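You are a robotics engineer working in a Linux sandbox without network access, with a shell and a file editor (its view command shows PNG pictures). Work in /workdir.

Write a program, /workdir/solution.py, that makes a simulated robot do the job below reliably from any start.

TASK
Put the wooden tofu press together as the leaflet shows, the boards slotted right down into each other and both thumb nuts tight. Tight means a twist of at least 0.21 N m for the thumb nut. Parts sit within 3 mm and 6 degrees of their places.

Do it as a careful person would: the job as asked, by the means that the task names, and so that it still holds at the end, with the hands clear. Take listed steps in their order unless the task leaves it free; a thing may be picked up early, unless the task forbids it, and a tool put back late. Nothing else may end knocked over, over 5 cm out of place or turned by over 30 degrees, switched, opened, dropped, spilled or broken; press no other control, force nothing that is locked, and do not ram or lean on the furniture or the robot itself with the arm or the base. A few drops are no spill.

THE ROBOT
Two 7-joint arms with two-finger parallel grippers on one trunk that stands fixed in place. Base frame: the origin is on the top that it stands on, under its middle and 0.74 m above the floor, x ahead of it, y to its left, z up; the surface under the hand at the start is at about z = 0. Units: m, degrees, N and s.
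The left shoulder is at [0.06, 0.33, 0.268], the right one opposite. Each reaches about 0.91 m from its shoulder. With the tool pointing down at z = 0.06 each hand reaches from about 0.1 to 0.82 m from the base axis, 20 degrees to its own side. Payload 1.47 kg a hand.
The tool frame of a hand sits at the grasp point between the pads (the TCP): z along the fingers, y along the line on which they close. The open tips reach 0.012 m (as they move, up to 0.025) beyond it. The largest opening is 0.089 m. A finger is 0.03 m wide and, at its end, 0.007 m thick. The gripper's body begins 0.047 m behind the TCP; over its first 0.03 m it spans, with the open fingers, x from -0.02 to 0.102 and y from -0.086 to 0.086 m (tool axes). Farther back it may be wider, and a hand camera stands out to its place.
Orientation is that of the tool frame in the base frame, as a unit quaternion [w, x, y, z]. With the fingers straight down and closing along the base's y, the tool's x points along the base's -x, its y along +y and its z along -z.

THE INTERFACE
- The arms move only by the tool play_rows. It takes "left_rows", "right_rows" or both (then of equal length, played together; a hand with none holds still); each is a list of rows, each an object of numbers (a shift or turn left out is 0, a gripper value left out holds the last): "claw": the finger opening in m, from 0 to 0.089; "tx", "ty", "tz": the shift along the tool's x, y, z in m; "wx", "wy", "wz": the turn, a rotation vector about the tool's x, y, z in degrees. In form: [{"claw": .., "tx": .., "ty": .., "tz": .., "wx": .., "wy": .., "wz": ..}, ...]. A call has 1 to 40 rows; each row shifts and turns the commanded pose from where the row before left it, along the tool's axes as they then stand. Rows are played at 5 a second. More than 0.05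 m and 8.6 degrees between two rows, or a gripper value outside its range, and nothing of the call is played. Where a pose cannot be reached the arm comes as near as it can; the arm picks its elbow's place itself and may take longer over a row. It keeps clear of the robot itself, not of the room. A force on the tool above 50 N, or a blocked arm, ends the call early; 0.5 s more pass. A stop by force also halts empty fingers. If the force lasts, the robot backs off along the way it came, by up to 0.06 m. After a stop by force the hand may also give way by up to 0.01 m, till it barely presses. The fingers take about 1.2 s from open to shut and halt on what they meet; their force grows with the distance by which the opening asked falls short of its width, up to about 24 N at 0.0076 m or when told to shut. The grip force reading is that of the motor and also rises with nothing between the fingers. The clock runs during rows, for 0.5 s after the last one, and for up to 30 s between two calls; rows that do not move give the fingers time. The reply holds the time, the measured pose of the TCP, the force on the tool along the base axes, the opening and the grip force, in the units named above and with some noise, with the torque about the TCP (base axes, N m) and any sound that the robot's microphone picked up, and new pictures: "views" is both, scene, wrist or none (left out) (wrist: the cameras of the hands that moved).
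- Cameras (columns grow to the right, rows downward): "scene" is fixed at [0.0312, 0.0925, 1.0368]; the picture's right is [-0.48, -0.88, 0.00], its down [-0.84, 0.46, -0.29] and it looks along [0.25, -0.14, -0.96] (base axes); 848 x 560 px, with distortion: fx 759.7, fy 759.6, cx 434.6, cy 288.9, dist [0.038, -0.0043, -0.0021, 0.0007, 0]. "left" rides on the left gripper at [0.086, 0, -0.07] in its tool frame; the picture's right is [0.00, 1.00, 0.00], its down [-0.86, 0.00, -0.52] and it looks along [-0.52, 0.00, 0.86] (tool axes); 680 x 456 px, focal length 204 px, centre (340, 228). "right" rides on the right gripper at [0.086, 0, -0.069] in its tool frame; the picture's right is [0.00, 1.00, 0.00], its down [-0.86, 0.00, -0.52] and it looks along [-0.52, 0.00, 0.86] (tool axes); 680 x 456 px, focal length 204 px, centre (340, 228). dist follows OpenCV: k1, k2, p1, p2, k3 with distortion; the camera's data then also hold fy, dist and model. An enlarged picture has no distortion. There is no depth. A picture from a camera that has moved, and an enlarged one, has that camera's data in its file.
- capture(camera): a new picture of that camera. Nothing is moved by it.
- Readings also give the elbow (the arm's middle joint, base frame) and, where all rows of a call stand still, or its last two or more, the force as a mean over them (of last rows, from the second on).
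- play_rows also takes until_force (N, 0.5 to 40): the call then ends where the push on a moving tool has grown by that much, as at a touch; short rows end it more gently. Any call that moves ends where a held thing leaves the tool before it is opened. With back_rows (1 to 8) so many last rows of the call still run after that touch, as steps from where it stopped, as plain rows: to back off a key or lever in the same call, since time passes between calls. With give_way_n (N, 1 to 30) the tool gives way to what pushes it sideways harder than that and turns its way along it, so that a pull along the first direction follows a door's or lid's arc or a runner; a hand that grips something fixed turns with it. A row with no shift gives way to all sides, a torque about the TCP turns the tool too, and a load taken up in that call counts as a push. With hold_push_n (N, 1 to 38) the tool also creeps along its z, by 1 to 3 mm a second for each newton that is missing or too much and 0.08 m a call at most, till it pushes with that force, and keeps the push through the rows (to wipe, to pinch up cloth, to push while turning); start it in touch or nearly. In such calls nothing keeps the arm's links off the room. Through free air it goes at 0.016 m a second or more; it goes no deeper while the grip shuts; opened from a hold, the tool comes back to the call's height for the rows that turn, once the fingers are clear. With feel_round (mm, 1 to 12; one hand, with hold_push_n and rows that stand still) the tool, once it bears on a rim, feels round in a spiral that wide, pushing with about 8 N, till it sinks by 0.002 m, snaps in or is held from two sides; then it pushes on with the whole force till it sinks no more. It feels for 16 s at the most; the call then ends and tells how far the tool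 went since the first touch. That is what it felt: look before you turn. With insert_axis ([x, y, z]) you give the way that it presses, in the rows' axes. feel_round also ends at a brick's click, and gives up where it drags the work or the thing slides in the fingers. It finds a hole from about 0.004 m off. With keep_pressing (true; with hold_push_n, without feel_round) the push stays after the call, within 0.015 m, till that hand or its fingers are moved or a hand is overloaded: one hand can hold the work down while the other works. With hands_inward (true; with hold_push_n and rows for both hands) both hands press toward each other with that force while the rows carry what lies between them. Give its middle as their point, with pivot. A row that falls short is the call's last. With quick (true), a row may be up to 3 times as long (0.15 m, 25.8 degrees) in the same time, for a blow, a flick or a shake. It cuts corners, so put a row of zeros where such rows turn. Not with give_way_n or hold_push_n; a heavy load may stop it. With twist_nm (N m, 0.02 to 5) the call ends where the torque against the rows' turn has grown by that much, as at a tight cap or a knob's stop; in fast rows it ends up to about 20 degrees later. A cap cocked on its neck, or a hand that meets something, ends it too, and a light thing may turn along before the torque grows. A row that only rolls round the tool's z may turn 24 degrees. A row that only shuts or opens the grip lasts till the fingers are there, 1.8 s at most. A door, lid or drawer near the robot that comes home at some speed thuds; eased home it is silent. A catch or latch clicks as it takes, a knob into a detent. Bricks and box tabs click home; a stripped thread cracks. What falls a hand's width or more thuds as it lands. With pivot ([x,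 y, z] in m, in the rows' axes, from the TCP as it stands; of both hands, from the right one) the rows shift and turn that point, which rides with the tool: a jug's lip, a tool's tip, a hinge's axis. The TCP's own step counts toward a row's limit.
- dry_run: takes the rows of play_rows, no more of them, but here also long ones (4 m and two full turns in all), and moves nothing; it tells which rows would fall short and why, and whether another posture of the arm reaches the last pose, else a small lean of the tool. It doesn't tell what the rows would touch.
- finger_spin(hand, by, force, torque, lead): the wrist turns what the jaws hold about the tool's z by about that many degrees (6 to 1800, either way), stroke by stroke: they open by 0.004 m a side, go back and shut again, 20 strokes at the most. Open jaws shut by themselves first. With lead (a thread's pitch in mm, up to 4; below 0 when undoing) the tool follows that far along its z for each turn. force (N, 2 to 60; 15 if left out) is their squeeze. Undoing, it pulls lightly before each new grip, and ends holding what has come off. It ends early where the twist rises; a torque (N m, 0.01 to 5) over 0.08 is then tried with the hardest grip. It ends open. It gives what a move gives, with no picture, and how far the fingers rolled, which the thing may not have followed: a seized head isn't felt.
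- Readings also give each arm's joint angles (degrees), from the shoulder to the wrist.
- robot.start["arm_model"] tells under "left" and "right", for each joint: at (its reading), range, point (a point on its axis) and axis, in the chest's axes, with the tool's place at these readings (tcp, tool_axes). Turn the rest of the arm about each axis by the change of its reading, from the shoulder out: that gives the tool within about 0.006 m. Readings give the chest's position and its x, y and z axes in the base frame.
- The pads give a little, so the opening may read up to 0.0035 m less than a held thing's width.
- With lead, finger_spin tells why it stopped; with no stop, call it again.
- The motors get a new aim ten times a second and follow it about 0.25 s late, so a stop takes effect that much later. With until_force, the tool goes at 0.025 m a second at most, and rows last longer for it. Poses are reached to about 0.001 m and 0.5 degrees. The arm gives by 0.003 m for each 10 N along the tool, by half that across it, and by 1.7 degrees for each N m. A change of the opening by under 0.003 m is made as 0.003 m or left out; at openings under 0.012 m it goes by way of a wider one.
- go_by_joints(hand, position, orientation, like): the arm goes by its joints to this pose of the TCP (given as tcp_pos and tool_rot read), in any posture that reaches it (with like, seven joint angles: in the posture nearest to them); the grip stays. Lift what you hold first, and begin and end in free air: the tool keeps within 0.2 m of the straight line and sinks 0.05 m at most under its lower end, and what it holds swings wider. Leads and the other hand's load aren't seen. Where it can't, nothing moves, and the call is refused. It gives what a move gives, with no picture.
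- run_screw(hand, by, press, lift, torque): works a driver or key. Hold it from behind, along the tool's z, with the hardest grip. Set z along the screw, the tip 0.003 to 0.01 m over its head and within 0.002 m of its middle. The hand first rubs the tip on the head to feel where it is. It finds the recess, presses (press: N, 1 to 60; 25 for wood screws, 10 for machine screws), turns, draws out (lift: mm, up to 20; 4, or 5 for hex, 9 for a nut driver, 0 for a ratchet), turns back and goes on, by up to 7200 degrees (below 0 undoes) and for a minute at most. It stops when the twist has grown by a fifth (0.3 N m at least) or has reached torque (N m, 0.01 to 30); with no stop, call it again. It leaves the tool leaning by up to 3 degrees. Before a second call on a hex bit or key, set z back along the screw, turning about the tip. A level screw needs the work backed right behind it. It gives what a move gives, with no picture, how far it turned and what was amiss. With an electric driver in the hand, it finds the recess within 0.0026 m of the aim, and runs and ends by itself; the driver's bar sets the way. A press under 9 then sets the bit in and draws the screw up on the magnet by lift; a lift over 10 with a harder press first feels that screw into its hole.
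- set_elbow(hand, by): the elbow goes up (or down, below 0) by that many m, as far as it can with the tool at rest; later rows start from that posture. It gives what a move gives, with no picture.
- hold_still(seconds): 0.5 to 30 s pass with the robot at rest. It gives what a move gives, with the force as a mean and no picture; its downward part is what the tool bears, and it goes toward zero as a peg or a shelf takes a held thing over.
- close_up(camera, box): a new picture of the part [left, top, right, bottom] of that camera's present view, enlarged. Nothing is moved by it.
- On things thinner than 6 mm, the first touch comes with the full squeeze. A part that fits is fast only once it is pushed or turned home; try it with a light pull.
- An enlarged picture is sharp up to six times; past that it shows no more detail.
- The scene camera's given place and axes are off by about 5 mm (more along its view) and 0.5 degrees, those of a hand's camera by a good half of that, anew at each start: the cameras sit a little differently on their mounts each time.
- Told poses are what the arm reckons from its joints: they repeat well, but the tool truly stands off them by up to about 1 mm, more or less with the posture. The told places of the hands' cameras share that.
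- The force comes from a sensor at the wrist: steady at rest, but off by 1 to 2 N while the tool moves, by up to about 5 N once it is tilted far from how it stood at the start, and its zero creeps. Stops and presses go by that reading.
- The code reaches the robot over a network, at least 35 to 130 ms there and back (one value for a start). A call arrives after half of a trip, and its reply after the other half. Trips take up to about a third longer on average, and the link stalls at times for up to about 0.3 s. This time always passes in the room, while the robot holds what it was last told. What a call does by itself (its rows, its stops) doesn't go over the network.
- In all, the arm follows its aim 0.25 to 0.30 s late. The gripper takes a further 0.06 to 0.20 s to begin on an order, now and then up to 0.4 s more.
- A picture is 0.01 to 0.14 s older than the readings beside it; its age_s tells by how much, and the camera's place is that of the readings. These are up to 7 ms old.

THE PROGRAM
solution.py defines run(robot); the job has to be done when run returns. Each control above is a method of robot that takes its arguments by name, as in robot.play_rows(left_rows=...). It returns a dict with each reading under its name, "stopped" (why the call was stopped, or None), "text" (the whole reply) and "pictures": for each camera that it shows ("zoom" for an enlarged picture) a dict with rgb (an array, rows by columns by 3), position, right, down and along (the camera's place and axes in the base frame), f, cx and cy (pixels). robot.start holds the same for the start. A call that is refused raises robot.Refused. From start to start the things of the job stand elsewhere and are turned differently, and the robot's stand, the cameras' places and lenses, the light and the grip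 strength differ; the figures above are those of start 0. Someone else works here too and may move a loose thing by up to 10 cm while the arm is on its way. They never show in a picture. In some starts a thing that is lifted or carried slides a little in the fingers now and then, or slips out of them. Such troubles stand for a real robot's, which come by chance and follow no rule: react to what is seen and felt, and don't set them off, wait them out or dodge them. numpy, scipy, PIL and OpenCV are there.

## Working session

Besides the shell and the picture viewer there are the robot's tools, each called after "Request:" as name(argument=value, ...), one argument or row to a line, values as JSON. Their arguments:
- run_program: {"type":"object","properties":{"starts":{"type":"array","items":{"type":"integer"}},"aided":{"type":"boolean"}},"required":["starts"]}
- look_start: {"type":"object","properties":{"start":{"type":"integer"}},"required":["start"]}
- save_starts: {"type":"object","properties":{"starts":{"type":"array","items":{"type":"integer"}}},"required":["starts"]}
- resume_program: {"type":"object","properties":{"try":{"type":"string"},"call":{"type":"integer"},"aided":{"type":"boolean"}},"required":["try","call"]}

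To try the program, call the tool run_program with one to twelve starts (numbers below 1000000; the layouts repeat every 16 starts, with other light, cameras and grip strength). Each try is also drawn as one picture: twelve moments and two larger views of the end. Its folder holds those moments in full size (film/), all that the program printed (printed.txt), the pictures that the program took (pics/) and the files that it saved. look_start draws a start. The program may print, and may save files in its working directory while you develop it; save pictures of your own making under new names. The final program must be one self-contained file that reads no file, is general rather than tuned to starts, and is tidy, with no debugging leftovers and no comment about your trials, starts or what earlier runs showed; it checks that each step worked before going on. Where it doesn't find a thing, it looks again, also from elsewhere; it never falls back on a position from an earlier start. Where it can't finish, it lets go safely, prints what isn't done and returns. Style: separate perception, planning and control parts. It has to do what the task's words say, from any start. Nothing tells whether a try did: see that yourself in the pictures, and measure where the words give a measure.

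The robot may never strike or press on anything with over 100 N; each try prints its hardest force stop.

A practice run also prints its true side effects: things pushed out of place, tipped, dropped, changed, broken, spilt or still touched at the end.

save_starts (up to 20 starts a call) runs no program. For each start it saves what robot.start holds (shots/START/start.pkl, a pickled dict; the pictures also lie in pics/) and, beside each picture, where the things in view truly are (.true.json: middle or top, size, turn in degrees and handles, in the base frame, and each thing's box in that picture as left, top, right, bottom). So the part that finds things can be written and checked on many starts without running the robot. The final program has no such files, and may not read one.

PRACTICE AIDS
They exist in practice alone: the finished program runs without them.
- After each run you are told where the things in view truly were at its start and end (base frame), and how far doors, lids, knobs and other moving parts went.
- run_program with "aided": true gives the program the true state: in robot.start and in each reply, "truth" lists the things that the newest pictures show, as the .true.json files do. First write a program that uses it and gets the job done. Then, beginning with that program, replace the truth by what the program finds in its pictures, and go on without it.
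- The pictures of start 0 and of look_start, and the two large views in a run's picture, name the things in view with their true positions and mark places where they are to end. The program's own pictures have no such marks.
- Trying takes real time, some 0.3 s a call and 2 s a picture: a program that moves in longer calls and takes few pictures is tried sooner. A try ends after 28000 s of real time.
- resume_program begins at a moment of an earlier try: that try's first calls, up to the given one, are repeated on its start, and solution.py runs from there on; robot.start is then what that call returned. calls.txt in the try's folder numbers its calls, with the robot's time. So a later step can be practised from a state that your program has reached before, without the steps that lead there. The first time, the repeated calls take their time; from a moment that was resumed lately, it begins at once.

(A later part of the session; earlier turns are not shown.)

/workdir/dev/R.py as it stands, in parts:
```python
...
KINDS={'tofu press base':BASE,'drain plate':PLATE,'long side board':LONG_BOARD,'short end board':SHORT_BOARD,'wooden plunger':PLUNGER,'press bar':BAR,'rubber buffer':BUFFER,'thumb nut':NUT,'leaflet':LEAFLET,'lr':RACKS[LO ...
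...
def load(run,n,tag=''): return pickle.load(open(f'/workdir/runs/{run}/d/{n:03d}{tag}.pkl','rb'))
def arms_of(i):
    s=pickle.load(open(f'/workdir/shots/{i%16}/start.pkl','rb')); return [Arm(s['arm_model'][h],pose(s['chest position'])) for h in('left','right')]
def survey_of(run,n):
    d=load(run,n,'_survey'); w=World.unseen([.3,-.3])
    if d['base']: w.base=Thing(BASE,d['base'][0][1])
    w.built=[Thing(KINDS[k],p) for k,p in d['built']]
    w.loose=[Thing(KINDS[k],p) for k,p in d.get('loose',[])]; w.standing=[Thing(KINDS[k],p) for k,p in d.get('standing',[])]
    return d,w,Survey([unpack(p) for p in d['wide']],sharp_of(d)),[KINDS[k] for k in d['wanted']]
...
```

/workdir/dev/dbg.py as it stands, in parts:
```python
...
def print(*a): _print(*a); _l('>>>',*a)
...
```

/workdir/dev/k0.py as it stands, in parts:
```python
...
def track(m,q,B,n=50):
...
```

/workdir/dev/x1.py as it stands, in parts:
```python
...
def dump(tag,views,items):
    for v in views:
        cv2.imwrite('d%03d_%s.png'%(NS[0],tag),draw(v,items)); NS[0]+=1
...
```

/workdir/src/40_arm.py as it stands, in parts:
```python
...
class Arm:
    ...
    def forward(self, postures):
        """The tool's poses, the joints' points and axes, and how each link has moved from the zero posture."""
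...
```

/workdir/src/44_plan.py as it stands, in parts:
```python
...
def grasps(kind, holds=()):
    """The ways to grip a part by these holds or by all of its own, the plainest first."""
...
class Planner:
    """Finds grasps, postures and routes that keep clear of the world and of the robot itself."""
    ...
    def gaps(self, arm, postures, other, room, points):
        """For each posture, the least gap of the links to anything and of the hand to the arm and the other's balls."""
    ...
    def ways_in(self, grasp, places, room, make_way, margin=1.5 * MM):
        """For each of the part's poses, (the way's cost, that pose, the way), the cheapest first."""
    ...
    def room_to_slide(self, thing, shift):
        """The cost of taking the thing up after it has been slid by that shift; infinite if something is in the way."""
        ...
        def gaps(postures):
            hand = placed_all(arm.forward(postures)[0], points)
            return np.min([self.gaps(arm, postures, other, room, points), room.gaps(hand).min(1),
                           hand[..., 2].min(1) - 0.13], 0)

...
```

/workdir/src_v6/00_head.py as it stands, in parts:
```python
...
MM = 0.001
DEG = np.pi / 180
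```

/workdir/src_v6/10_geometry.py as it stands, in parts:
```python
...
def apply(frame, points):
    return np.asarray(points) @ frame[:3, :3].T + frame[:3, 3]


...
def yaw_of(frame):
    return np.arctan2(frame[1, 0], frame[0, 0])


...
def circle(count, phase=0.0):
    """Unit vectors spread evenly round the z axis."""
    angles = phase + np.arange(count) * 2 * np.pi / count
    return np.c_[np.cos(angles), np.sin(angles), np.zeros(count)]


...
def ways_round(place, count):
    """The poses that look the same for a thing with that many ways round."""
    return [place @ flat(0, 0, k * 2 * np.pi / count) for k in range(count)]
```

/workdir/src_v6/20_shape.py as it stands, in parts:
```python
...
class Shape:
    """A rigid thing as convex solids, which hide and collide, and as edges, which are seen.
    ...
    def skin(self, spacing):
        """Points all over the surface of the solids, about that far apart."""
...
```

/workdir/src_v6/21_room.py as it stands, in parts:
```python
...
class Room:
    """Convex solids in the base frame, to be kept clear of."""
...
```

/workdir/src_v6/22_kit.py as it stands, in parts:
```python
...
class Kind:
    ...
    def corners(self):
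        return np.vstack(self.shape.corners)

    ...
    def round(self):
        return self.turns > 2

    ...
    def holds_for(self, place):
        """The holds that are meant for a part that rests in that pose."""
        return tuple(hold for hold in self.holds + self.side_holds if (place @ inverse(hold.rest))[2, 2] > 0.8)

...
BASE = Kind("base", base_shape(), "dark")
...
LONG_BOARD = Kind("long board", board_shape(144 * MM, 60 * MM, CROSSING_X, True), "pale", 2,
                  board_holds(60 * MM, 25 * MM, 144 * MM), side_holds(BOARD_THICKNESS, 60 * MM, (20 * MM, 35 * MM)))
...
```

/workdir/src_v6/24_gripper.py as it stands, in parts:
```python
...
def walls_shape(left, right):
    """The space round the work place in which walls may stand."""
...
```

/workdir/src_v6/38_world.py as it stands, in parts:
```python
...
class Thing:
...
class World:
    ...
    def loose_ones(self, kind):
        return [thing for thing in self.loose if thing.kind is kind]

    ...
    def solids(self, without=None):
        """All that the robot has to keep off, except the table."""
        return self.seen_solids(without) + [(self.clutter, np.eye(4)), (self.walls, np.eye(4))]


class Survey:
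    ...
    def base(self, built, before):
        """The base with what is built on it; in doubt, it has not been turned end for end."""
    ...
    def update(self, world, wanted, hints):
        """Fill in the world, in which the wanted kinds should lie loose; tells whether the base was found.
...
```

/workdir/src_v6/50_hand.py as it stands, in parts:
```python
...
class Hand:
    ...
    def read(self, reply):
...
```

```bash
cd /workdir; for s in 113 114 115 116 117; do echo "--- $s"; grep -E ">>>|SLOW|SET DOWN|SHORT|PRESSED|real|TAKE OVER|TAKE thumb" runs/046_start$s/log.txt | cut -c1-230 | awk '/SLOW/{n++; if(n>4 && n%12) next} {print}' ; done
```

```text
--- 113
 172  271.8 >>> Setback: the short board is not between the fingers.
 242  394.1   SHORT left [  3.18  -0.28 -34.07   0.     0.    -0.  ] [ 74.  66.   8.  21. -12.  95.  90.] ['left hand out of reach, approached as far as the arm can: row 7 (row 7: the arm is stretched; short by 0.016 m and 0.0 deg
 242  394.1 >>> Setback: the left hand was stopped on its way.
 243  395.1   SHORT left [  2.48   1.27 -30.31   0.     0.     0.  ] [ 74.  66.   8.  20. -12.  96.  90.] ['left hand out of reach, approached as far as the arm can: row 2 (row 2: the arm is stretched; short by 0.011 m and 0.0 deg
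 426  722.3 == TAKE thumb nut left cost 0.1 [  79.32 -100.1    -0.  ] tilt 0 grasp [0. 0.]
 529  903.5   SLOW after 23 borne 0.331 rest 0.004 tw 10 6 13 14 14 19 20 20 18 19 14 12 30 25 22 32 43 37 | op 18 18 18 18 18 18 18 18 18 15 15 11 11 8 8 8 8 8 | Fz 4.9
 534  908.5 == TAKE thumb nut left cost 1.7 [  83.69 -152.52   -0.  ] tilt 0 grasp [0. 0.]
 678 1154.3   SLOW after 47 borne 0.351 rest 0.016 tw 11 9 13 14 10 17 21 31 31 32 32 44 | op 11 11 11 11 11 11 11 8 8 8 8 8 | Fz 5.3
 685 1162.9 >>> The press is together.
 685 1162.9 real 1105 s
--- 114
 233  385.7   PRESSED True
 248  413.5 >>> Setback: the plunger is not between the fingers.
 311  523.5 >>> Setback: the press bar is not where it was.
 343  586.5 >>> Setback: the press bar is not between the fingers.
 448  798.6 == SET DOWN buffer [325. 125.   0.] tilt 0
 485  865.0 == TAKE thumb nut left cost 0.7 [ 36.9  -95.78   0.  ] tilt 0 grasp [0. 0.]
 590 1051.2   SLOW after 24 borne 0.329 rest 0.004 tw 11 9 17 17 21 21 24 19 14 15 12 12 23 31 27 29 38 39 | op 14 14 14 14 14 18 18 18 14 14 14 11 7 7 7 7 7 7 | Fz 4.7
 595 1056.2 == TAKE thumb nut left cost 2.9 [ 145.04 -224.39    0.01] tilt 0 grasp [0. 0.]
 751 1319.4   SLOW after 45 borne 0.123 rest 0.014 tw 1 6 7 9 8 6 8 12 13 11 14 9 12 13 6 12 11 12 | op 7 7 7 7 7 7 7 7 7 7 7 7 7 7 7 7 7 7 | Fz 5.1
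 781 1352.7   SLOW after 46 borne 0.151 rest 0.010 tw 5 11 11 12 14 14 10 14 15 15 11 17 16 16 0 0 0 0 | op -4 -8 -8 -8 -8 -8 -11 -11 -11 -11 -15 -15 -15 -15 -293 -300 -300 -300 | Fz 4.0
 808 1381.1   SLOW after 46 borne 0.029 rest 0.016 tw -1 -1 -1 0 0 3 2 3 2 3 2 1 3 1 2 4 2 1 | op -300 -300 -300 -300 -300 -300 -300 -300 -300 -300 -300 -300 -300 -300 -300 -300 -300 -300 | Fz 4.5
1024 1609.4   SLOW after 46 borne 0.029 rest 0.016 tw -1 -1 -1 1 3 3 1 3 2 2 3 0 0 3 2 0 -1 1 | op -300 -300 -300 -300 -300 -300 -300 -300 -300 -300 -300 -300 -300 -300 -300 -300 -300 -300 | Fz 4.7
1348 1955.2   SLOW after 46 borne 0.025 rest 0.018 tw 0 0 1 2 2 2 3 1 0 2 2 2 0 3 1 2 0 2 | op -300 -300 -300 -300 -300 -300 -300 -300 -300 -300 -300 -300 -300 -300 -300 -300 -300 -300 | Fz 4.6
1672 2298.0   SLOW after 46 borne 0.035 rest 0.008 tw 0 0 0 4 3 3 3 3 2 4 2 4 3 1 3 0 3 -2 | op -300 -300 -300 -300 -300 -300 -300 -300 -300 -300 -300 -300 -300 -300 -300 -300 -300 -300 | Fz 4.5
1915 2556.0 >>> Setback: the thumb nut does not get tight.
1932 2561.7 == TAKE OVER thumb nut [222.94  62.39 124.85]
1979 2633.2 >>> The press is together.
1979 2633.2 real 3465 s
--- 115
 343  557.9 >>> Setback: the buffer is not where it was.
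 374  606.9 == SET DOWN buffer [375. 225.   0.] tilt 0
 413  674.4 >>> Setback: the buffer does not sit right.
 462  753.4 == TAKE thumb nut left cost 0.2 [ 117.91 -141.99    0.01] tilt 0 grasp [0. 0.]
 560  939.9   SLOW after 24 borne 0.334 rest 0.014 tw 13 9 18 15 21 20 14 32 23 35 36 40 | op 12 12 12 12 8 8 8 8 8 8 8 12 | Fz 5.3
 565  945.2 == TAKE thumb nut left cost 2.2 [ 167.65 -232.68    0.01] tilt 0 grasp [0. 0.]
 578  970.8 >>> Setback: the thumb nut is not between the fingers.
 596  979.2 == TAKE thumb nut left cost 3.3 [ 186.86 -188.71   17.72] tilt 179 grasp [-13.71   0.  ]
 610 1036.6 == SET DOWN thumb nut [357.02 279.79  14.45] tilt 90
 623 1085.1 == TAKE thumb nut right cost 2.5 [357.02 279.79  14.45] tilt 90 grasp [ 13.71 -50.  ]
 638 1112.1 == SET DOWN thumb nut [375. 225.   0.] tilt 0
 648 1143.2 == TAKE thumb nut left cost 1.5 [375. 225.   0.] tilt 0 grasp [0. 0.]
 772 1349.9   SLOW after 34 borne 0.101 rest 0.009 tw 1 5 4 5 8 6 9 9 9 10 10 7 11 10 8 11 11 10 | op 8 8 8 8 8 8 8 8 8 8 8 8 8 8 8 8 8 8 | Fz 5.4
 801 1383.4   SLOW after 35 borne 0.120 rest 0.008 tw 1 6 8 9 10 11 11 7 10 6 11 10 11 10 12 12 12 12 | op 8 8 8 8 8 8 8 8 8 8 8 8 8 8 8 8 8 8 | Fz 4.9
 830 1416.7   SLOW after 36 borne 0.163 rest -0.014 tw 5 8 13 9 12 13 10 12 14 15 12 14 13 16 18 14 16 12 | op 8 8 8 8 8 8 8 8 8 8 8 8 8 8 8 8 8 8 | Fz 5.2
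1046 1654.7   SLOW after 36 borne 0.040 rest 0.008 tw 0 -1 2 3 2 5 4 1 5 2 3 3 3 4 1 1 2 3 | op -300 -300 -300 -300 -300 -300 -300 -300 -300 -300 -300 -300 -300 -300 -300 -300 -300 -300 | Fz 4.4
1370 2013.7   SLOW after 36 borne 0.034 rest -0.008 tw 0 0 -2 -2 4 4 3 1 2 3 2 2 3 3 4 4 3 3 | op -300 -300 -300 -300 -300 -300 -300 -300 -300 -300 -300 -300 -300 -300 -300 -300 -300 -300 | Fz 4.3
1694 2373.6   SLOW after 36 borne 0.044 rest -0.020 tw 0 0 5 5 4 2 1 2 6 3 6 2 1 4 -1 2 5 4 | op -300 -300 -300 -300 -300 -300 -300 -300 -300 -300 -300 -300 -300 -300 -300 -300 -300 -300 | Fz 4.6
2018 2733.4   SLOW after 36 borne 0.046 rest -0.011 tw 0 -1 5 2 4 5 5 3 4 4 4 3 4 3 -1 0 5 5 | op -300 -300 -300 -300 -300 -300 -300 -300 -300 -300 -300 -300 -300 -300 -300 -300 -300 -300 | Fz 4.5
2234 2973.7 >>> Setback: the thumb nut does not get tight.
2254 3013.2 == TAKE OVER thumb nut [248.81 155.05 126.62]
2312 3098.2 >>> The press is together.
2312 3098.2 real 4122 s
--- 116
 172  310.5 >>> Setback: the right arm finds no free way.
 230  412.7 == SET DOWN short board [325. 150.   0.] tilt 0
 455  812.8 == TAKE thumb nut right cost 0.3 [ 310.41 -375.66   -0.02] tilt 0 grasp [0. 0.]
 560  997.0   SLOW after 23 borne 0.350 rest 0.006 tw 12 9 14 19 19 20 20 23 16 13 8 15 21 28 38 37 36 | op 21 21 21 21 21 21 21 21 15 15 12 12 9 9 9 9 9 | Fz 5.0
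 567 1007.8 == TAKE thumb nut left cost 2.5 [ 187.23 -273.51   -0.02] tilt 0 grasp [0. 0.]
 730 1289.8   SLOW after 49 borne 0.119 rest 0.026 tw 0 3 6 7 9 8 7 8 1 11 8 7 6 10 13 9 12 12 | op 9 9 9 9 9 9 9 9 9 9 9 9 9 9 9 9 9 9 | Fz 4.9
 760 1324.0   SLOW after 50 borne 0.202 rest 0.012 tw 7 10 17 21 15 20 24 23 0 0 1 2 0 0 1 1 1 1 | op 0 0 -3 -3 -3 -3 -3 -9 -300 -300 -300 -300 -300 -300 -300 -300 -300 -300 | Fz 3.6
 787 1353.3   SLOW after 50 borne 0.023 rest 0.015 tw 1 0 1 1 0 1 1 0 4 2 0 2 3 3 3 2 3 2 | op -300 -300 -300 -300 -300 -300 -300 -300 -300 -300 -300 -300 -300 -300 -300 -300 -300 -300 | Fz 3.3
1003 1590.0   SLOW after 50 borne 0.023 rest 0.022 tw 0 0 0 0 0 0 0 2 1 1 2 2 2 1 3 3 3 0 | op -300 -300 -300 -300 -300 -300 -300 -300 -300 -300 -300 -300 -300 -300 -300 -300 -300 -300 | Fz 3.5
1327 1945.3   SLOW after 50 borne 0.025 rest 0.030 tw -1 0 -2 0 -1 0 1 0 1 1 1 0 2 0 3 3 2 2 | op -300 -300 -300 -300 -300 -300 -300 -300 -300 -300 -300 -300 -300 -300 -300 -300 -300 -300 | Fz 3.6
1651 2300.7   SLOW after 50 borne 0.020 rest 0.028 tw -1 0 0 -2 0 -1 0 0 1 2 1 0 1 3 0 2 2 3 | op -300 -300 -300 -300 -300 -300 -300 -300 -300 -300 -300 -300 -300 -300 -300 -300 -300 -300 | Fz 3.7
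1786 2448.8 >>> Setback: the thumb nut does not get tight.
1803 2454.6 == TAKE OVER thumb nut [300.78  55.41 124.46]
1841 2531.1 >>> The press is together.
1841 2531.1 real 2409 s
--- 117
 240  387.5   SHORT right [-0.67  1.39  5.11 -0.11  0.12  0.11] [ 47.   8.  12. 131.  -4.  40.  66.] ["right joints allow a turn about the tool's z of: [110.0, -280.0]"]
 241  389.1   SHORT right [-0.35 -1.46 -4.87  0.    0.    0.  ] [ 47.   4.  12. 130.  -3.  45.  65.] ["right joints allow a turn about the tool's z of: [110.0, -240.0]"]
 244  397.6   SHORT right [-0.7   2.03  5.1  -0.22  0.12 -0.  ] [ 49.   5.  15. 135.  -4.  39.  72.] ["right joints allow a turn about the tool's z of: [100.0, -250.0]"]
 245  399.2   SHORT right [ 0.64 -2.01 -5.05  0.    0.    0.  ] [ 49.   1.  16. 134.  -2.  44.  70.] ["right joints allow a turn about the tool's z of: [100.0, -240.0]"]
 246  400.2   PRESSED True
 387  634.7 == TAKE thumb nut left cost 0.2 [ 190.63 -144.37    0.01] tilt 0 grasp [0. 0.]
 483  815.1   SLOW after 24 borne 0.332 rest 0.006 tw 9 14 19 14 18 26 24 30 25 42 34 | op 12 12 12 12 12 8 8 8 8 8 8 | Fz 5.0
 488  820.2 == TAKE thumb nut left cost 1.7 [ 130.09 -164.84    0.01] tilt 0 grasp [0. 0.]
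 633 1068.1   SLOW after 47 borne 0.347 rest 0.010 tw 12 9 15 13 22 21 21 32 31 35 41 | op 12 12 12 12 12 12 8 8 8 8 12 | Fz 5.2
 640 1076.9 >>> The press is together.
 640 1076.9 real 835 s
```

```bash
cd /workdir && awk '$1>=70' runs/046_start112/log.txt | grep -v "held0.5\|lined" | cut -c1-330 | head -50
```

```text
  83  119.0 SURVEY#20 True [('base', 266.0, 11.0, 79), ('long bo', 404.0, -149.0, 176), ('short b', 370.0, -343.0, 24), ('short b', 352.0, -305.0, 24), ('plunger', 424.0, 224.0, 87), ('press b', 451.0, -1.0, 95), ('buffer', 342.0, 243.0, 0), ('buffer', 212.0, 303.0, 0), ('thumb n', 211.0, -160.0, -16), ('thumb n', 146.0, -215.0,
  83  119.0 == TAKE long board right cost 0.0 [ 404.01 -149.1    10.06] tilt 0 grasp [0. 0.]
  88  155.5   see#21 loose s0.92 w0.80 n218 [ 1.2   0.37 -0.13  0.    0.   -0.32] 
  91  160.6   see#22 loose s0.89 w0.82 n187 [-0.3   0.29 -0.01  0.    0.    0.  ] 
  93  162.7   gripped 8.1 22.8 [-0.15  0.   -0.61  0.    0.    0.  ]
  96  166.6   see#24 held6.0 s0.86 w0.78 n140 [-0.66  0.    0.2   0.06 -0.42  0.16] 
  96  166.6 -- FIT long board
  98  168.9   see#25 base s0.92 w0.86 n418 [-1.47  0.62  0.14  0.03  0.01  0.  ] 
 101  175.0   see#27 held6.0 s0.96 w0.87 n310 [-0.14 -0.11  0.23  0.17 -0.31 -0.  ] 
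 101  175.0   see#28 base s0.93 w0.86 n560 [ 0.44 -0.77 -0.15  0.03  0.02 -0.05] 
 104  177.4   see#30 held6.0 s0.96 w0.88 n311 [-0.24 -0.04  0.25  0.04 -0.25  0.03] 
 104  177.4   see#31 base s0.91 w0.86 n523 [-0.07  0.07  0.17  0.03  0.04  0.  ] 
 107  180.2   see#33 held6.0 s0.92 w0.89 n299 [-0.24 -0.1   0.15  0.09 -0.27  0.02] 
 107  180.2   see#34 base s0.90 w0.77 n469 [-0.05 -0.3   0.08  0.02  0.02 -0.03] 
 107  180.2   lowered 14: [-0.38  0.27 13.91 -0.03 -0.12 -0.13] F [0.  0.2 0.2] op 8.1
 111  185.4   see#36 held6.0 s0.93 w0.90 n281 [-0.37 -0.03  0.27  0.06 -0.26 -0.01] 
 111  185.4   see#37 base s0.91 w0.73 n441 [-0.14  0.32 -0.05  0.01  0.    0.01] 
 111  185.4   lowered -3: [-0.26  0.37  0.03 -0.01 -0.1  -0.06] F [-1.  -0.9  5.5] op 8.1
 115  190.0   see#38 base s0.89 w0.85 n520 [ 0.04 -0.26  0.11  0.03 -0.    0.  ] 
 115  190.0   see#39 seated s0.91 w0.91 n401 [ 0.17 -0.15 -0.52 -0.27 -0.31 -0.14] 
 116  193.2 >>> Setback: the long board is out of reach.
 132  198.4 SURVEY#40 True [('base', 266.0, 11.0, 79), ('short b', 370.0, -343.0, 24), ('short b', 353.0, -305.0, 24), ('plunger', 424.0, 223.0, 87), ('press b', 452.0, -1.0, 95), ('buffer', 342.0, 243.0, 0), ('buffer', 213.0, 303.0, 0), ('thumb n', 147.0, -215.0, -8), ('thumb n', 212.0, -161.0, -15), ('long bo', 421.0, -215.0, 
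 132  198.4 >>> Setback: the long board is out of reach.
 148  232.8 SURVEY#41 True [('base', 265.0, 10.0, 79), ('short b', 368.0, -344.0, 24), ('short b', 351.0, -305.0, 24), ('plunger', 422.0, 221.0, 87), ('press b', 450.0, -4.0, 95), ('buffer', 341.0, 241.0, 0), ('buffer', 212.0, 302.0, 0), ('thumb n', 146.0, -216.0, -17), ('thumb n', 211.0, -161.0, -12), ('long bo', 420.0, -215.0,
 148  232.8 >>> Setback: the long board is out of reach.
 166  265.6 SURVEY#42 True [('base', 265.0, 11.0, 79), ('short b', 369.0, -344.0, 24), ('short b', 352.0, -305.0, 24), ('plunger', 423.0, 222.0, 87), ('press b', 451.0, -2.0, 95), ('buffer', 212.0, 303.0, 0), ('buffer', 342.0, 242.0, 0), ('thumb n', 211.0, -161.0, -13), ('thumb n', 147.0, -216.0, -19), ('leaflet', 606.0, 18.0, -
 166  265.6 >>> Setback: no long board is in sight.
 182  299.1 SURVEY#43 True [('base', 266.0, 10.0, 79), ('short b', 370.0, -344.0, 24), ('short b', 353.0, -306.0, 24), ('plunger', 423.0, 223.0, 87), ('press b', 451.0, -1.0, 95), ('buffer', 342.0, 243.0, 0), ('buffer', 213.0, 303.0, 0), ('thumb n', 212.0, -162.0, -16), ('thumb n', 147.0, -216.0, 11), ('long bo', 420.0, -215.0, 
 182  299.1 >>> Setback: the long board is out of reach.
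 198  329.8 SURVEY#44 True [('base', 265.0, 10.0, 79), ('short b', 368.0, -343.0, 24), ('short b', 351.0, -305.0, 24), ('plunger', 422.0, 222.0, 87), ('press b', 450.0, -3.0, 95), ('buffer', 341.0, 242.0, 0), ('buffer', 211.0, 302.0, 0), ('thumb n', 211.0, -161.0, -14), ('thumb n', 146.0, -216.0, -18), ('long bo', 420.0, -215.0,
 198  329.8 >>> Setback: the long board is out of reach.
 216  363.1 SURVEY#45 True [('base', 265.0, 11.0, 79), ('short b', 369.0, -344.0, 24), ('short b', 352.0, -305.0, 24), ('plunger', 423.0, 223.0, 87), ('press b', 451.0, -1.0, 95), ('buffer', 213.0, 303.0, 0), ('buffer', 341.0, 243.0, 0), ('thumb n', 212.0, -161.0, -15), ('thumb n', 147.0, -215.0, -14), ('long bo', 420.0, -215.0,
 216  363.1 >>> Setback: the long board is out of reach.
 218  397.5 peak MB 527
 218  397.5 >>> Not built in: long board, short board, short board, plunger, press bar, buffer, buffer, thumb nut, thumb nut.
 218  397.5 real 528 s
```

```bash
cd /workdir && sed -n '665,672p' runs/046_start115/calls.txt | cut -c1-250; cat > dev/t14.py <<'EOF'
exec(open('/workdir/dev/R.py').read())
run,lay,a,b=sys.argv[1],int(sys.argv[2]),int(sys.argv[3]),int(sys.argv[4])
arms=arms_of(lay); tr=[l.split() for l in open(f'runs/{run}/track.txt')]
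for t in tr:
    if a<=int(t[0])<=b:
        q=np.array(t[2:9],float); T=arms[t[1]=='right'].forward(q[None])[0][0]
        print(t[0],(T[:3,3]/MM).round(1),round(yaw_of(T)/DEG),'op',t[9],np.degrees(q).round())
EOF
python3 dev/t14.py 046_start115 3 668 745 | awk 'NR<10 || NR>56'; awk '$1>=660 && $1<=745' runs/046_start115/log.txt | cut -c1-200 | tail -8
```

```text
665 1169.7 s close_up
666 1169.8 s close_up
667 1172.0 s play_rows
668 1172.1 s close_up
669 1172.2 s close_up
670 1174.6 s play_rows
671 1174.7 s close_up
672 1174.8 s close_up
670 [258.7 114.1 160.2] -80 op 0.0308 [ 32. -32.  15. 157.  10.  54. -41.]
673 [258.8 114.  159.7] -125 op 0.0308 [ 41. -31.   6. 157.   4.  54. -81.]
674 [259.2 113.6 158.4] -80 op 0.0400 [ 32. -31.  15. 157.  10.  54. -40.]
675 [258.2 113.2 154.3] -80 op 0.0400 [ 32. -31.  15. 158.  10.  53. -40.]
676 [258.3 113.2 154.2] -125 op 0.0316 [ 41. -30.   6. 158.   4.  53. -81.]
677 [259.  113.7 153.8] -79 op 0.0404 [ 32. -31.  15. 157.   9.  53. -39.]
678 [258.5 113.7 153.7] -124 op 0.0308 [ 41. -30.   6. 158.   4.  53. -80.]
679 [258.5 112.6 154.1] -79 op 0.0396 [ 33. -31.  15. 157.   9.  53. -39.]
680 [257.7 113.1 153.8] -125 op 0.0316 [ 42. -30.   6. 158.   4.  52. -80.]
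728 [257.3 115.1 154.6] -125 op 0.0316 [ 44. -31.   4. 158.   2.  53. -79.]
729 [258.7 113.3 154.6] -80 op 0.0408 [ 36. -31.  12. 158.   8.  53. -38.]
730 [256.7 115.2 154.4] -125 op 0.0312 [ 44. -31.   3. 158.   2.  53. -78.]
731 [258.9 113.1 154.7] -80 op 0.0404 [ 36. -31.  12. 158.   7.  53. -38.]
732 [257.5 115.4 154.2] -125 op 0.0320 [ 44. -30.   3. 158.   2.  53. -79.]
733 [259.4 113.  154.5] -80 op 0.0400 [ 36. -31.  12. 157.   7.  53. -38.]
734 [257.1 115.4 154. ] -125 op 0.0308 [ 45. -31.   3. 158.   2.  53. -78.]
735 [260.1 112.6 154.8] -80 op 0.0404 [ 36. -31.  12. 157.   7.  53. -38.]
736 [257.7 114.2 153.5] -80 op 0.0400 [ 36. -31.  12. 158.   7.  53. -39.]
737 [256.8 115.6 153.6] -125 op 0.0316 [ 45. -30.   3. 158.   2.  53. -79.]
738 [258.7 112.8 153.7] -80 op 0.0408 [ 36. -30.  12. 157.   7.  53. -38.]
739 [257.  116.1 152.1] -124 op 0.0316 [ 45. -30.   3. 158.   2.  53. -78.]
740 [258.6 113.  153.8] -80 op 0.0408 [ 36. -30.  11. 157.   8.  53. -38.]
741 [256.  114.9 152.6] -124 op 0.0308 [ 45. -30.   3. 158.   2.  53. -78.]
742 [258.8 112.9 153.7] -80 op 0.0400 [ 36. -30.  11. 157.   7.  53. -38.]
743 [255.8 114.5 153.7] -113 op 0.0312 [ 43. -30.   5. 158.   3.  53. -68.]
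744 [256.9 114.4 155.3] -79 op 0.0408 [ 36. -31.  11. 157.   8.  54. -38.]
745 [257.8 114.2 152.7] -80 op 0.0400 [ 36. -30.  12. 158.   7.  53. -38.]
 669 1172.0   see#231 base s1.00 w1.00 n138 [ 0.01 -0.11  0.16  0.    0.01 -0.01] 
 669 1172.0   lined 14 [-0.45  0.15  0.28 -0.08  0.19  0.  ]
 670 1174.6   stop left row 7:  F [ 0.5  2.1 -1. ] op 30.8 z 160.0
 672 1174.6   see#232 held0.5 s0.90 w0.89 n268 [-0.19 -0.   -0.14  0.01  0.16 -0.06] 
 672 1174.6   see#233 held6.0 s0.91 w0.90 n269 [-0.14 -0.   -0.12  0.01  0.17 -0.02] 
 672 1174.6   see#234 base s1.00 w1.00 n134 [-0.23  0.03 -0.08  0.    0.01  0.04] 
 672 1174.6   lowered -3: [ 0.97  0.1   6.32 -0.03  0.23  0.  ] F [ 0.5  2.1 -1. ] op 30.8
 743 1317.2   stop left row 4: the torque grew by the amount asked F [ 2.9 -0.5 -2.3] op 31.2 z 153.9
```

```bash
cd /workdir && awk '$1<=83' runs/046_start112/log.txt | grep -v "held0.5\|lined" | cut -c1-200 | tail -12; grep SURVEY runs/046_start112/log.txt | sed -E 's/.*(\(.long bo[^)]*z[^)]*\)).*/\1/' | cut -c1-100; python3 - <<'EOF'
import cv2
im=cv2.imread('/workdir/runs/046_start112/d/041_survey.jpg'); print(im.shape)
h=im.shape[0]//2
cv2.imwrite('/workdir/pics/a.png',cv2.resize(im[h:],None,fx=.62,fy=.62,interpolation=cv2.INTER_AREA))
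EOF
```

```text
  51   82.2   lowered -3: [-0.7   0.12  0.14 -0.03  0.06  0.05] F [-0.7 -1.3  8.1] op 57.2
  55   86.4   see#16 base s0.83 w0.72 n603 [-0.22  0.32  0.06 -0.01  0.04 -0.  ] 
  55   86.4   see#17 seated s1.00 w1.00 n178 [-0.5   0.03  0.91 -0.04 -0.29  0.03] 
  56   90.1 == TAKE long board right cost 1.2 [ 400.65 -191.76    9.93] tilt 0 grasp [-0.83  5.  ]
  60  103.7   see#18 loose s0.94 w0.90 n185 [ 0.52 -0.62  0.06  0.    0.   -0.05] 
  63  109.6   see#19 loose s0.94 w0.85 n197 [ 0.17  0.34 -0.01  0.    0.   -0.07] 
  65  111.9   gripped 8.1 22.6 [ 0.24  0.    0.09  0.   -0.08  0.  ]
  67  115.5   stop right row 9: the held thing left the tool F [0.3 0.2 0.2] op 0.0 z 240.2
  67  115.5   HEARD thud
  67  115.5 >>> Setback: the long board is not between the fingers.
  83  119.0 SURVEY#20 True [('base', 266.0, 11.0, 79), ('long bo', 404.0, -149.0, 176), ('short b', 370.0, -343.0, 24), ('short b', 352.0, -305.0, 24), ('plunger', 424.0, 224.0, 87), ('press b', 451.0
  83  119.0 == TAKE long board right cost 0.0 [ 404.01 -149.1    10.06] tilt 0 grasp [0. 0.]
  24   14.2 SURVEY#1 True [('base', 266.0, 11.0, 79), ('long bo', 404.0, -150.0, 176), ('long bo', 4
('long bo', 420.0, -214.0, -13, 'z11 t87', '')
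('long bo', 421.0, -215.0, -13, 'z11 t87', '')
('long bo', 420.0, -215.0, 167, 'z11 t87', '')
 166  265.6 SURVEY#42 True [('base', 265.0, 11.0, 79), ('short b', 369.0, -344.0, 24), ('short b', 3
('long bo', 420.0, -215.0, -13, 'z11 t86', '')
('long bo', 420.0, -215.0, -13, 'z11 t87', '')
('long bo', 420.0, -215.0, -14, 'z11 t87', '')
(1824, 2040, 3)
```

View /workdir/pics/a.png

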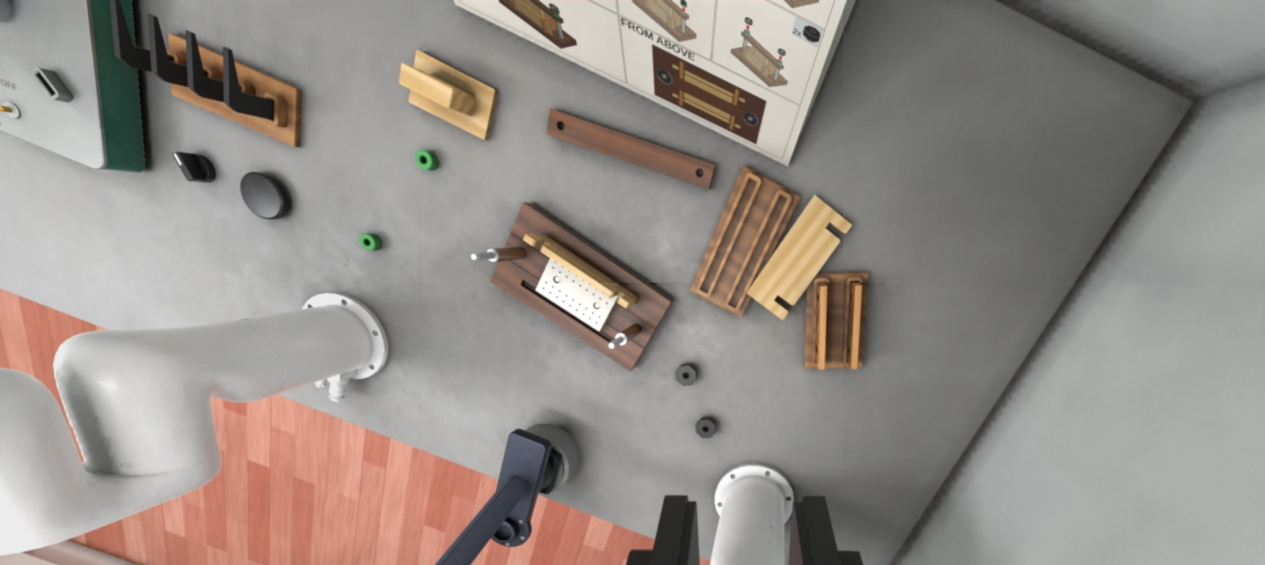

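```bash
cd /workdir && cat dev/R.py; cat src/38_world.py | sed -n 1,72p; sed -n 180,237p src/38_world.py
```

```text
exec(open('/workdir/dev/S.py').read())
KINDS={'tofu press base':BASE,'drain plate':PLATE,'long side board':LONG_BOARD,'short end board':SHORT_BOARD,'wooden plunger':PLUNGER,'press bar':BAR,'rubber buffer':BUFFER,'thumb nut':NUT,'leaflet':LEAFLET,'lr':RACKS[LONG_BOARD],'sr':RACKS[SHORT_BOARD]}
def unpack(p):
    v=View(dict(p,rgb=cv2.imdecode(p['png'],1)),p['frame']); v.covered=cv2.imdecode(p['covered'],0); return v
def shape_of(n): return MAST if n=='mast' else KINDS[n].shape if isinstance(n,str) else gripper_shape(n or 0.0)
def load(run,n,tag=''): return pickle.load(open(f'/workdir/runs/{run}/d/{n:03d}{tag}.pkl','rb'))
def arms_of(i):
    s=pickle.load(open(f'/workdir/shots/{i%16}/start.pkl','rb')); return [Arm(s['arm_model'][h],pose(s['chest position'])) for h in('left','right')]
def survey_of(run,n):
    d=load(run,n,'_survey'); w=World.unseen([.3,-.3])
    if d['base']: w.base=Thing(BASE,d['base'][0][1])
    w.built=[Thing(KINDS[k],p) for k,p in d['built']]
    w.loose=[Thing(KINDS[k],p) for k,p in d.get('loose',[])]; w.standing=[Thing(KINDS[k],p) for k,p in d.get('standing',[])]
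    return d,w,Survey([unpack(p) for p in d['wide']],sharp_of(d)),[KINDS[k] for k in d['wanted']]
def sighting(run,n):
    d=load(run,n); d['views']=[unpack(p) for p in d['views']]; d['bl']=[(shape_of(s),p) for s,p in d['bl']]; d['kind']=KINDS[d['shape']]; return d
def err(d,place,name=None):
    name=name or d['shape']; c=apply(place,(0,0,np.ptp(KINDS[name].corners[:,2])/2))
    return min([(c-t['centre'])@place[:3,:3]/MM for t in d['truth'] if t['name']==name],key=np.linalg.norm).round(1)
def sharp_of(d):
    if len(d['sharp'])==2: return [unpack(p) for p in d['sharp']]
    out=[]
    for ps in (d['sharp'][:4],d['sharp'][4:]):
        ps=[dict(p,rgb=cv2.imdecode(p['png'],1),covered=cv2.imdecode(p['covered'],0)) for p in ps]
        v=View(stitch(ps),ps[0]['frame']); v.covered=stitch(ps,'covered')['covered']; out.append(v)
    return out
@dataclass(eq=False)
class Thing:
    kind: Kind
    pose: np.ndarray
    examined: bool = False    # its pose comes from a close look


@dataclass
class World:
    """What is known of the work place."""
    walls: Shape
    clutter: Shape                                  # things of no known shape
    base: Thing = None
    loose: list = field(default_factory=list)       # parts that wait to be built in
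    built: list = field(default_factory=list)       # parts on the base, with poses in its frame
    standing: list = field(default_factory=list)    # the racks and the leaflet
    misses: list = field(default_factory=list)      # places at which a part has been sought in vain
    guessed: bool = True                            # nothing has been seen yet

    @classmethod
    def unseen(cls, free_ys):
        """Before the first look, the whole table may be taken; the room is as wide as the given places show."""
        clutter = Shape()
        clutter.block((-0.2, -1, 0), (0.7, 1, 0.14))
        clutter.block((0.47, -1, 0), (0.7, 1, 0.27))
        return cls(walls_shape(max(0.55, max(free_ys) + 0.15), min(-0.48, min(free_ys) - 0.15)), clutter)

    @property
    def steps_left(self):
        return STEPS[len(self.built):]

    def step_for(self, kind):
        return next(step for step in self.steps_left if step.kind is kind)

    def seat_of(self, step):
        return self.base.pose @ step.seat

    def loose_ones(self, kind):
        return [thing for thing in self.loose if thing.kind is kind]

    def odds(self, place):
        """How likely it is that what looks like a part at that place is one."""
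        misses = sum(distance(place, miss) < 12 * MM for miss in self.misses)
        return 0.5 ** misses / (1 + (distance(place, self.base.pose) / 0.65) ** 4)

    def correct(self, thing, place):
        """Take in a close look; neighbours that have only been seen from afar will be off in the same way."""
        shift = (place - thing.pose)[:3, 3] * (1, 1, 0)
        for other in self.loose + self.standing:
            if not (thing.examined or other.examined) and distance(other.pose, place) < 0.1:
                other.pose = shifted(other.pose, shift)
        thing.pose, thing.examined = place, True

    def up_to(self, step):
        """The world as it will be when that step's turn has come."""
        steps = self.steps_left[:self.steps_left.index(step)]
        used = {earlier.kind for earlier in steps} - {step.kind}
        return replace(self, built=self.built + [Thing(step.kind, step.seat) for step in steps],
                       loose=[thing for thing in self.loose if thing.kind not in used])

    def built_solids(self):
        return [(thing.kind.shape, self.base.pose @ thing.pose) for thing in self.built]

    def seen_solids(self, without=None):
        """The things whose shapes are known, as (shape, pose) pairs."""
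        things = [thing for thing in (self.base, *self.loose, *self.standing) if thing not in (None, without)]
        return [(thing.kind.shape, thing.pose) for thing in things] + self.built_solids() + [(MAST, np.eye(4))]

    def solids(self, without=None):
        """All that the robot has to keep off, except the table."""
        return self.seen_solids(without) + [(self.clutter, np.eye(4)), (self.walls, np.eye(4))]



def fit_part(views, kind, guess, sigma, pivot, blockers):
    """Like fit_edges; a round part's turn is left alone, except that a nut's lobes are tried at three turns."""
    if kind.round and not on_its_side(guess):
        sigma = [*sigma[:5], 7 * DEG * (kind is NUT)]
    fits = [fit_edges(views, kind.shape, guess @ flat(0, 0, turn * DEG), sigma, pivot, blockers)
            for turn in ((-15, 0, 15) if kind is NUT else (0,))]
    return max(fits, key=lambda fit: fit.support)


def fit_resting(views, kind, place, doubt, blockers):
    """Fit a part that may have slid, turned or rolled on what it rests on."""
    x, y, z = apply(place, kind.middle)
    turns = [7 * DEG, DEG, 10 * DEG] if kind.round and on_its_side(place) else [0, 0, doubt / 0.12]
    pivot = flat(x, y, np.arctan2(place[1, 2], place[0, 2]), z)
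    return fit_part(views, kind, place, [doubt, doubt, MM, *turns], pivot, blockers)


def sight_loose(hand, world, thing, doubt):
    """A close look at a part that should rest near its known place; it lies otherwise if that fits clearly better."""
    kind, place, blockers = thing.kind, thing.pose, [hand.blocker] + world.seen_solids(thing)
    unsure = kind.round and not thing.examined    # from afar, it looks much the same however it lies
    views = [hand.look_at(apply(place, kind.corners), 2 * doubt + (12 * MM if unsure else 4 * MM))]
    fit = fit_resting(views, kind, place, doubt, blockers)
    if unsure and fit.quality < 0.8:
        foot = apply(place, kind.corners)[:, 2].min()
        spot = flat(*apply(place, kind.middle)[:2], yaw_of(place), foot if foot > 5 * MM else 0.0)
        fits = [fit_resting(views, kind, spot @ rest, doubt, blockers) for rest in kind.rests]
        fit = max(fit, *fits, key=lambda option: option.quality + 0.08 * (option is fit))
    if fit.quality < 0.85:
        place = fit.pose if kind.round else place
        sigma = doubt / np.array([1, 1, 1.5, 0.07, 0.07, 0.12])
        tipped = fit_edges(views, kind.shape, place, sigma, pose(apply(place, kind.middle)), blockers)
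        if apply(tipped.pose, kind.corners)[:, 2].min() > -2 * MM and tipped.quality > fit.quality + 0.12:
            fit = tipped
    return replace(fit, pose=kind.plainest(fit.pose))


def sight_held(hand, world, views, held, doubt):
    """Where the hand's part is, near a pose in the tool's frame; it can slide between the pads, hardly across them."""
    kind = hand.load.kind
    sigma = [max(doubt, 1.5 * MM), 0.4 * MM, doubt, 0.3 * DEG, doubt / (0.03 if kind.round else 0.08),
             10 * DEG * (kind is NUT) if kind.round else 0.3 * DEG]
    pinch = hand.tool @ pose((0, 0, tip_reach(hand.load.width) - 0.01))
    return fit_edges(views, kind.shape, hand.tool @ held, sigma, pinch, [hand.blocker] + world.seen_solids())


def sight_base(hand, world, views, blockers, doubt):
    sigma = [doubt, doubt, 1 * MM, 0.1 * DEG, 0.1 * DEG, doubt / 0.17]
    return fit_edges(views, BASE.shape, world.base.pose, sigma, None,
                     [*blockers, *hand.blockers, *world.built_solids()])


def sight_seated(hand, world, views, kind, place):
    """How a part that has been let go sits near its place."""
    sigma = [1.2 * MM, 1.2 * MM, 2.5 * MM, 1 * DEG, 1 * DEG, 1 * DEG]
    return fit_part(views, kind, place, sigma, None, [hand.blocker] + world.seen_solids())
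```

```bash
cd /workdir && cat > dev/t15.py <<'EOF'
exec(open('/workdir/dev/R.py').read())
import os
if os.path.exists('/tmp/w112.pkl'):
    L=pickle.load(open('/tmp/w112.pkl','rb')); d,w,S,wanted=survey_of('046_start112',41)
    w.base=Thing(BASE,L['base']); w.loose=[Thing(KINDS[k],p) for k,p in L['loose']]; w.standing=[Thing(KINDS[k],p) for k,p in L['standing']]; w.clutter=Shape(); w.walls=walls_shape(.7,-.55)
else:
    d,w,S,wanted=survey_of('046_start112',41); S.update(w,wanted,d['hints'])
    nm=lambda k:next(n for n,x in KINDS.items() if x is k)
    pickle.dump(dict(base=w.base.pose,loose=[(nm(t.kind),t.pose) for t in w.loose],standing=[(nm(t.kind),t.pose) for t in w.standing]),open('/tmp/w112.pkl','wb'))
    print('clutter',[(c.min(0).round(2),c.max(0).round(2)) for c in w.clutter.corners])
P=Planner(arms_of(0),w); t=w.loose_ones(LONG_BOARD)[0]
print(apply(t.pose,t.kind.corners[:8]).round(3)); print(t.kind.holds_for(t.pose))
room=Room(w.solids(t))
for g in grasps(t.kind,t.kind.side_holds)[:6]:
    print([round(o[0],1) for o in P.ways_in(g,ways_round(t.pose,2),room,pick_way)])
for L in (.04,.07,.11):
  for way in circle(12):
    shift=L*way; sweep = apply(t.pose, t.kind.shape.skin(8 * MM)) + np.linspace(0, shift, 9)[:, None]
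    print(shift.round(3),(room.gaps(sweep).min(1)/MM).round(1),P.room_to_slide(t,shift))
EOF
OMP_NUM_THREADS=1 python3 dev/t15.py
```

```text
clutter [(array([ 0.01, -0.28,  0.  ]), array([ 0.04, -0.25,  0.09])), (array([ 0.09, -0.41,  0.  ]), array([ 0.13, -0.37,  0.09])), (array([0.18, 0.51, 0.  ]), array([0.21, 0.6 , 0.09])), (array([0.15, 0.59, 0.  ]), array([0.21, 0.69, 0.09])), (array([0.2, 0.4, 0. ]), array([0.3 , 0.5 , 0.09])), (array([0.2 , 0.49, 0.  ]), array([0.3 , 0.6 , 0.09])), (array([0.2 , 0.59, 0.  ]), array([0.3 , 0.71, 0.09])), (array([ 0.32, -0.62,  0.  ]), array([ 0.4 , -0.59,  0.09])), (array([0.29, 0.4 , 0.  ]), array([0.38, 0.5 , 0.09])), (array([0.29, 0.49, 0.  ]), array([0.4 , 0.6 , 0.09])), (array([0.29, 0.59, 0.  ]), array([0.4 , 0.7 , 0.09])), (array([0.29, 0.76, 0.  ]), array([0.32, 0.78, 0.09])), (array([0.39, 0.5 , 0.  ]), array([0.5 , 0.6 , 0.09])), (array([0.39, 0.59, 0.  ]), array([0.5 , 0.71, 0.09])), (array([0.41, 0.7 , 0.  ]), array([0.5 , 0.8 , 0.09])), (array([ 0.49, -0.62,  0.  ]), array([ 0.61, -0.59,  0.35])), (array([ 0.49, -0.6 ,  0.  ]), array([ 0.61, -0.57,  0.35])), (array([0.5 , 0.47, 0.  ]), array([0.58, 0.5 , 0.35])), (array([0.49, 0.49, 0.  ]), array([0.61, 0.6 , 0.35])), (array([0.49, 0.59, 0.  ]), array([0.61, 0.71, 0.35])), (array([0.49, 0.7 , 0.  ]), array([0.61, 0.8 , 0.35])), (array([ 0.6 , -0.62,  0.  ]), array([ 0.62, -0.59,  0.35])), (array([ 0.6, -0.6,  0. ]), array([ 0.62, -0.57,  0.35])), (array([0.6 , 0.54, 0.  ]), array([0.62, 0.58, 0.35])), (array([0.6, 0.6, 0. ]), array([0.62, 0.68, 0.35])), (array([0.6 , 0.78, 0.  ]), array([0.62, 0.8 , 0.35]))]
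[[ 0.35  -0.199  0.014]
 [ 0.342 -0.233  0.017]
 [ 0.351 -0.199  0.022]
 [ 0.343 -0.232  0.024]
 [ 0.489 -0.232 -0.001]
 [ 0.481 -0.266  0.002]
 [ 0.49  -0.232  0.007]
 [ 0.482 -0.266  0.01 ]]
(Hold(width=0.06, tip_level=0.002, span=(0.02, 0.035), lean=0.17453292519943295, rest=array([[ 1.   ,  0.   ,  0.   ,  0.   ],
       [ 0.   ,  0.   , -1.   ,  0.03 ],
       [ 0.   ,  1.   ,  0.   ,  0.004],
       [ 0.   ,  0.   ,  0.   ,  1.   ]]), cost=0.0), Hold(width=0.06, tip_level=0.002, span=(0.02, 0.035), lean=0.17453292519943295, rest=array([[-1.   , -0.   ,  0.   , -0.   ],
       [ 0.   , -0.   ,  1.   , -0.03 ],
       [ 0.   ,  1.   ,  0.   ,  0.004],
       [ 0.   ,  0.   ,  0.   ,  1.   ]]), cost=0.0))
[inf, inf]
[inf, inf]
[inf, inf]
[inf, inf]
[inf, inf]
[inf, inf]
[0.04 0.   0.  ] [ 1.1  1.5  1.4  1.1  0.7  0.4  0.  -0.3 -0.7] inf
[0.035 0.02  0.   ] [ 1.1 -0.7 -3.5 -4.4 -4.4 -4.7 -4.7 -4.8 -4.8] inf
[0.02  0.035 0.   ] [ 1.1 -2.4 -4.4 -4.7 -4.7 -4.8 -4.8 -4.6 -4.9] inf
[0.   0.04 0.  ] [ 1.1 -2.9 -4.4 -4.7 -4.8 -4.8 -4.6 -4.9 -4.9] inf
[-0.02   0.035  0.   ] [ 1.1 -2.  -4.4 -4.7 -4.7 -4.8 -4.8 -4.5 -4.9] inf
[-0.035  0.02   0.   ] [ 1.1 -0.1 -2.3 -4.4 -4.4 -4.4 -3.9 -3.9 -3.7] inf
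[-0.04  0.    0.  ] [ 1.1  0.4 -0.2 -0.5 -1.2 -1.7 -2.1 -2.8 -3.4] inf
[-0.035 -0.02   0.   ] [ 1.1  0.4 -0.4 -1.  -1.7 -2.1 -2.8 -3.2 -3.9] inf
[-0.02  -0.035  0.   ] [ 1.1 -1.1 -1.5 -2.  -2.  -3.  -3.4 -3.6 -3.6] inf
[-0.   -0.04  0.  ] [ 1.1 -1.5 -2.  -2.5 -3.6 -3.6 -4.6 -4.6 -4.7] inf
[ 0.02  -0.035  0.   ] [ 1.1 -0.  -2.  -3.  -3.6 -4.4 -4.6 -4.3 -4.7] inf
[ 0.035 -0.02   0.   ] [ 1.1  0.9  1.5 -1.  -2.  -1.8 -3.9 -4.  -4.3] inf
[0.07 0.   0.  ] [ 1.1  1.5  0.9  0.3 -0.3 -0.9 -1.6 -2.2 -2.8] inf
[0.061 0.035 0.   ] [ 1.1 -2.8 -4.4 -4.7 -4.8 -4.8 -4.6 -4.6 -4.9] inf
[0.035 0.061 0.   ] [ 1.1 -4.4 -4.7 -4.8 -4.6 -4.9 -4.9 -7.4 -7.4] inf
[0.   0.07 0.  ] [ 1.1 -4.4 -4.7 -4.8 -4.9 -4.9 -4.9 -4.9 -5. ] inf
[-0.035  0.061  0.   ] [ 1.1 -4.4 -4.7 -4.8 -4.5 -4.9 -4.9 -4.9 -4.9] inf
[-0.061  0.035  0.   ] [ 1.1 -1.7 -4.4 -3.9 -3.9 -3.2 -4.5 -4.5 -4.5] inf
[-0.07  0.    0.  ] [ 1.1 -0.2 -1.2 -2.1 -2.8 -3.9 -4.6 -5.  -5. ] inf
[-0.061 -0.035  0.   ] [ 1.1 -0.4 -1.2 -2.2 -3.2 -4.4 -5.  -5.  -5. ] inf
[-0.035 -0.061  0.   ] [ 1.1 -1.5 -2.  -3.  -3.6 -4.6 -4.6 -5.  -5. ] inf
[-0.   -0.07  0.  ] [ 1.1 -2.  -3.  -3.6 -4.6 -4.7 -4.7 -4.4 -4.6] inf
[ 0.035 -0.061  0.   ] [ 1.1 -2.  -3.2 -4.6 -4.3 -4.7 -4.7 -4.4 -4.9] inf
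[ 0.061 -0.035  0.   ] [ 1.1  0.8 -2.2 -1.1 -4.  -4.3 -3.7 -3.4 -2.5] inf
[0.11 0.   0.  ] [ 1.1  1.2  0.2 -0.8 -1.7 -2.7 -3.6 -4.4 -4.4] inf
[0.095 0.055 0.   ] [  1.1  -4.4  -4.7  -4.8  -4.6  -4.9  -7.9  -9.8 -10.4] inf
[0.055 0.095 0.   ] [ 1.1 -4.7 -4.8 -4.9 -5.6 -7.4 -7.6 -8.7 -9.5] inf
[0.   0.11 0.  ] [ 1.1 -4.7 -4.8 -4.9 -4.9 -5.  -5.  -5.  -5. ] inf
[-0.055  0.095  0.   ] [ 1.1 -4.4 -4.8 -4.9 -4.9 -4.9 -5.  -5.  -5. ] inf
[-0.095  0.055  0.   ] [ 1.1 -3.9 -3.9 -3.7 -4.5 -4.5 -4.9 -4.9 -4.9] inf
[-0.11  0.    0.  ] [ 1.1 -0.5 -2.1 -3.6 -5.  -5.  -4.6 -4.5 -3.8] inf
[-0.095 -0.055  0.   ] [ 1.1 -0.6 -2.2 -4.  -5.  -5.  -5.  -5.  -5. ] inf
[-0.055 -0.095  0.   ] [ 1.1 -2.  -3.  -3.8 -4.6 -5.  -5.  -5.  -5. ] inf
[-0.   -0.11  0.  ] [ 1.1 -2.  -4.6 -4.7 -4.7 -4.6 -4.7 -4.8 -4.5] inf
[ 0.055 -0.095  0.   ] [ 1.1 -2.5 -4.6 -4.7 -4.4 -4.9 -4.7 -4.8 -4.9] inf
[ 0.095 -0.055  0.   ] [ 1.1  0.  -1.8 -4.3 -3.5 -2.5  6.   5.4  8.1] inf
```

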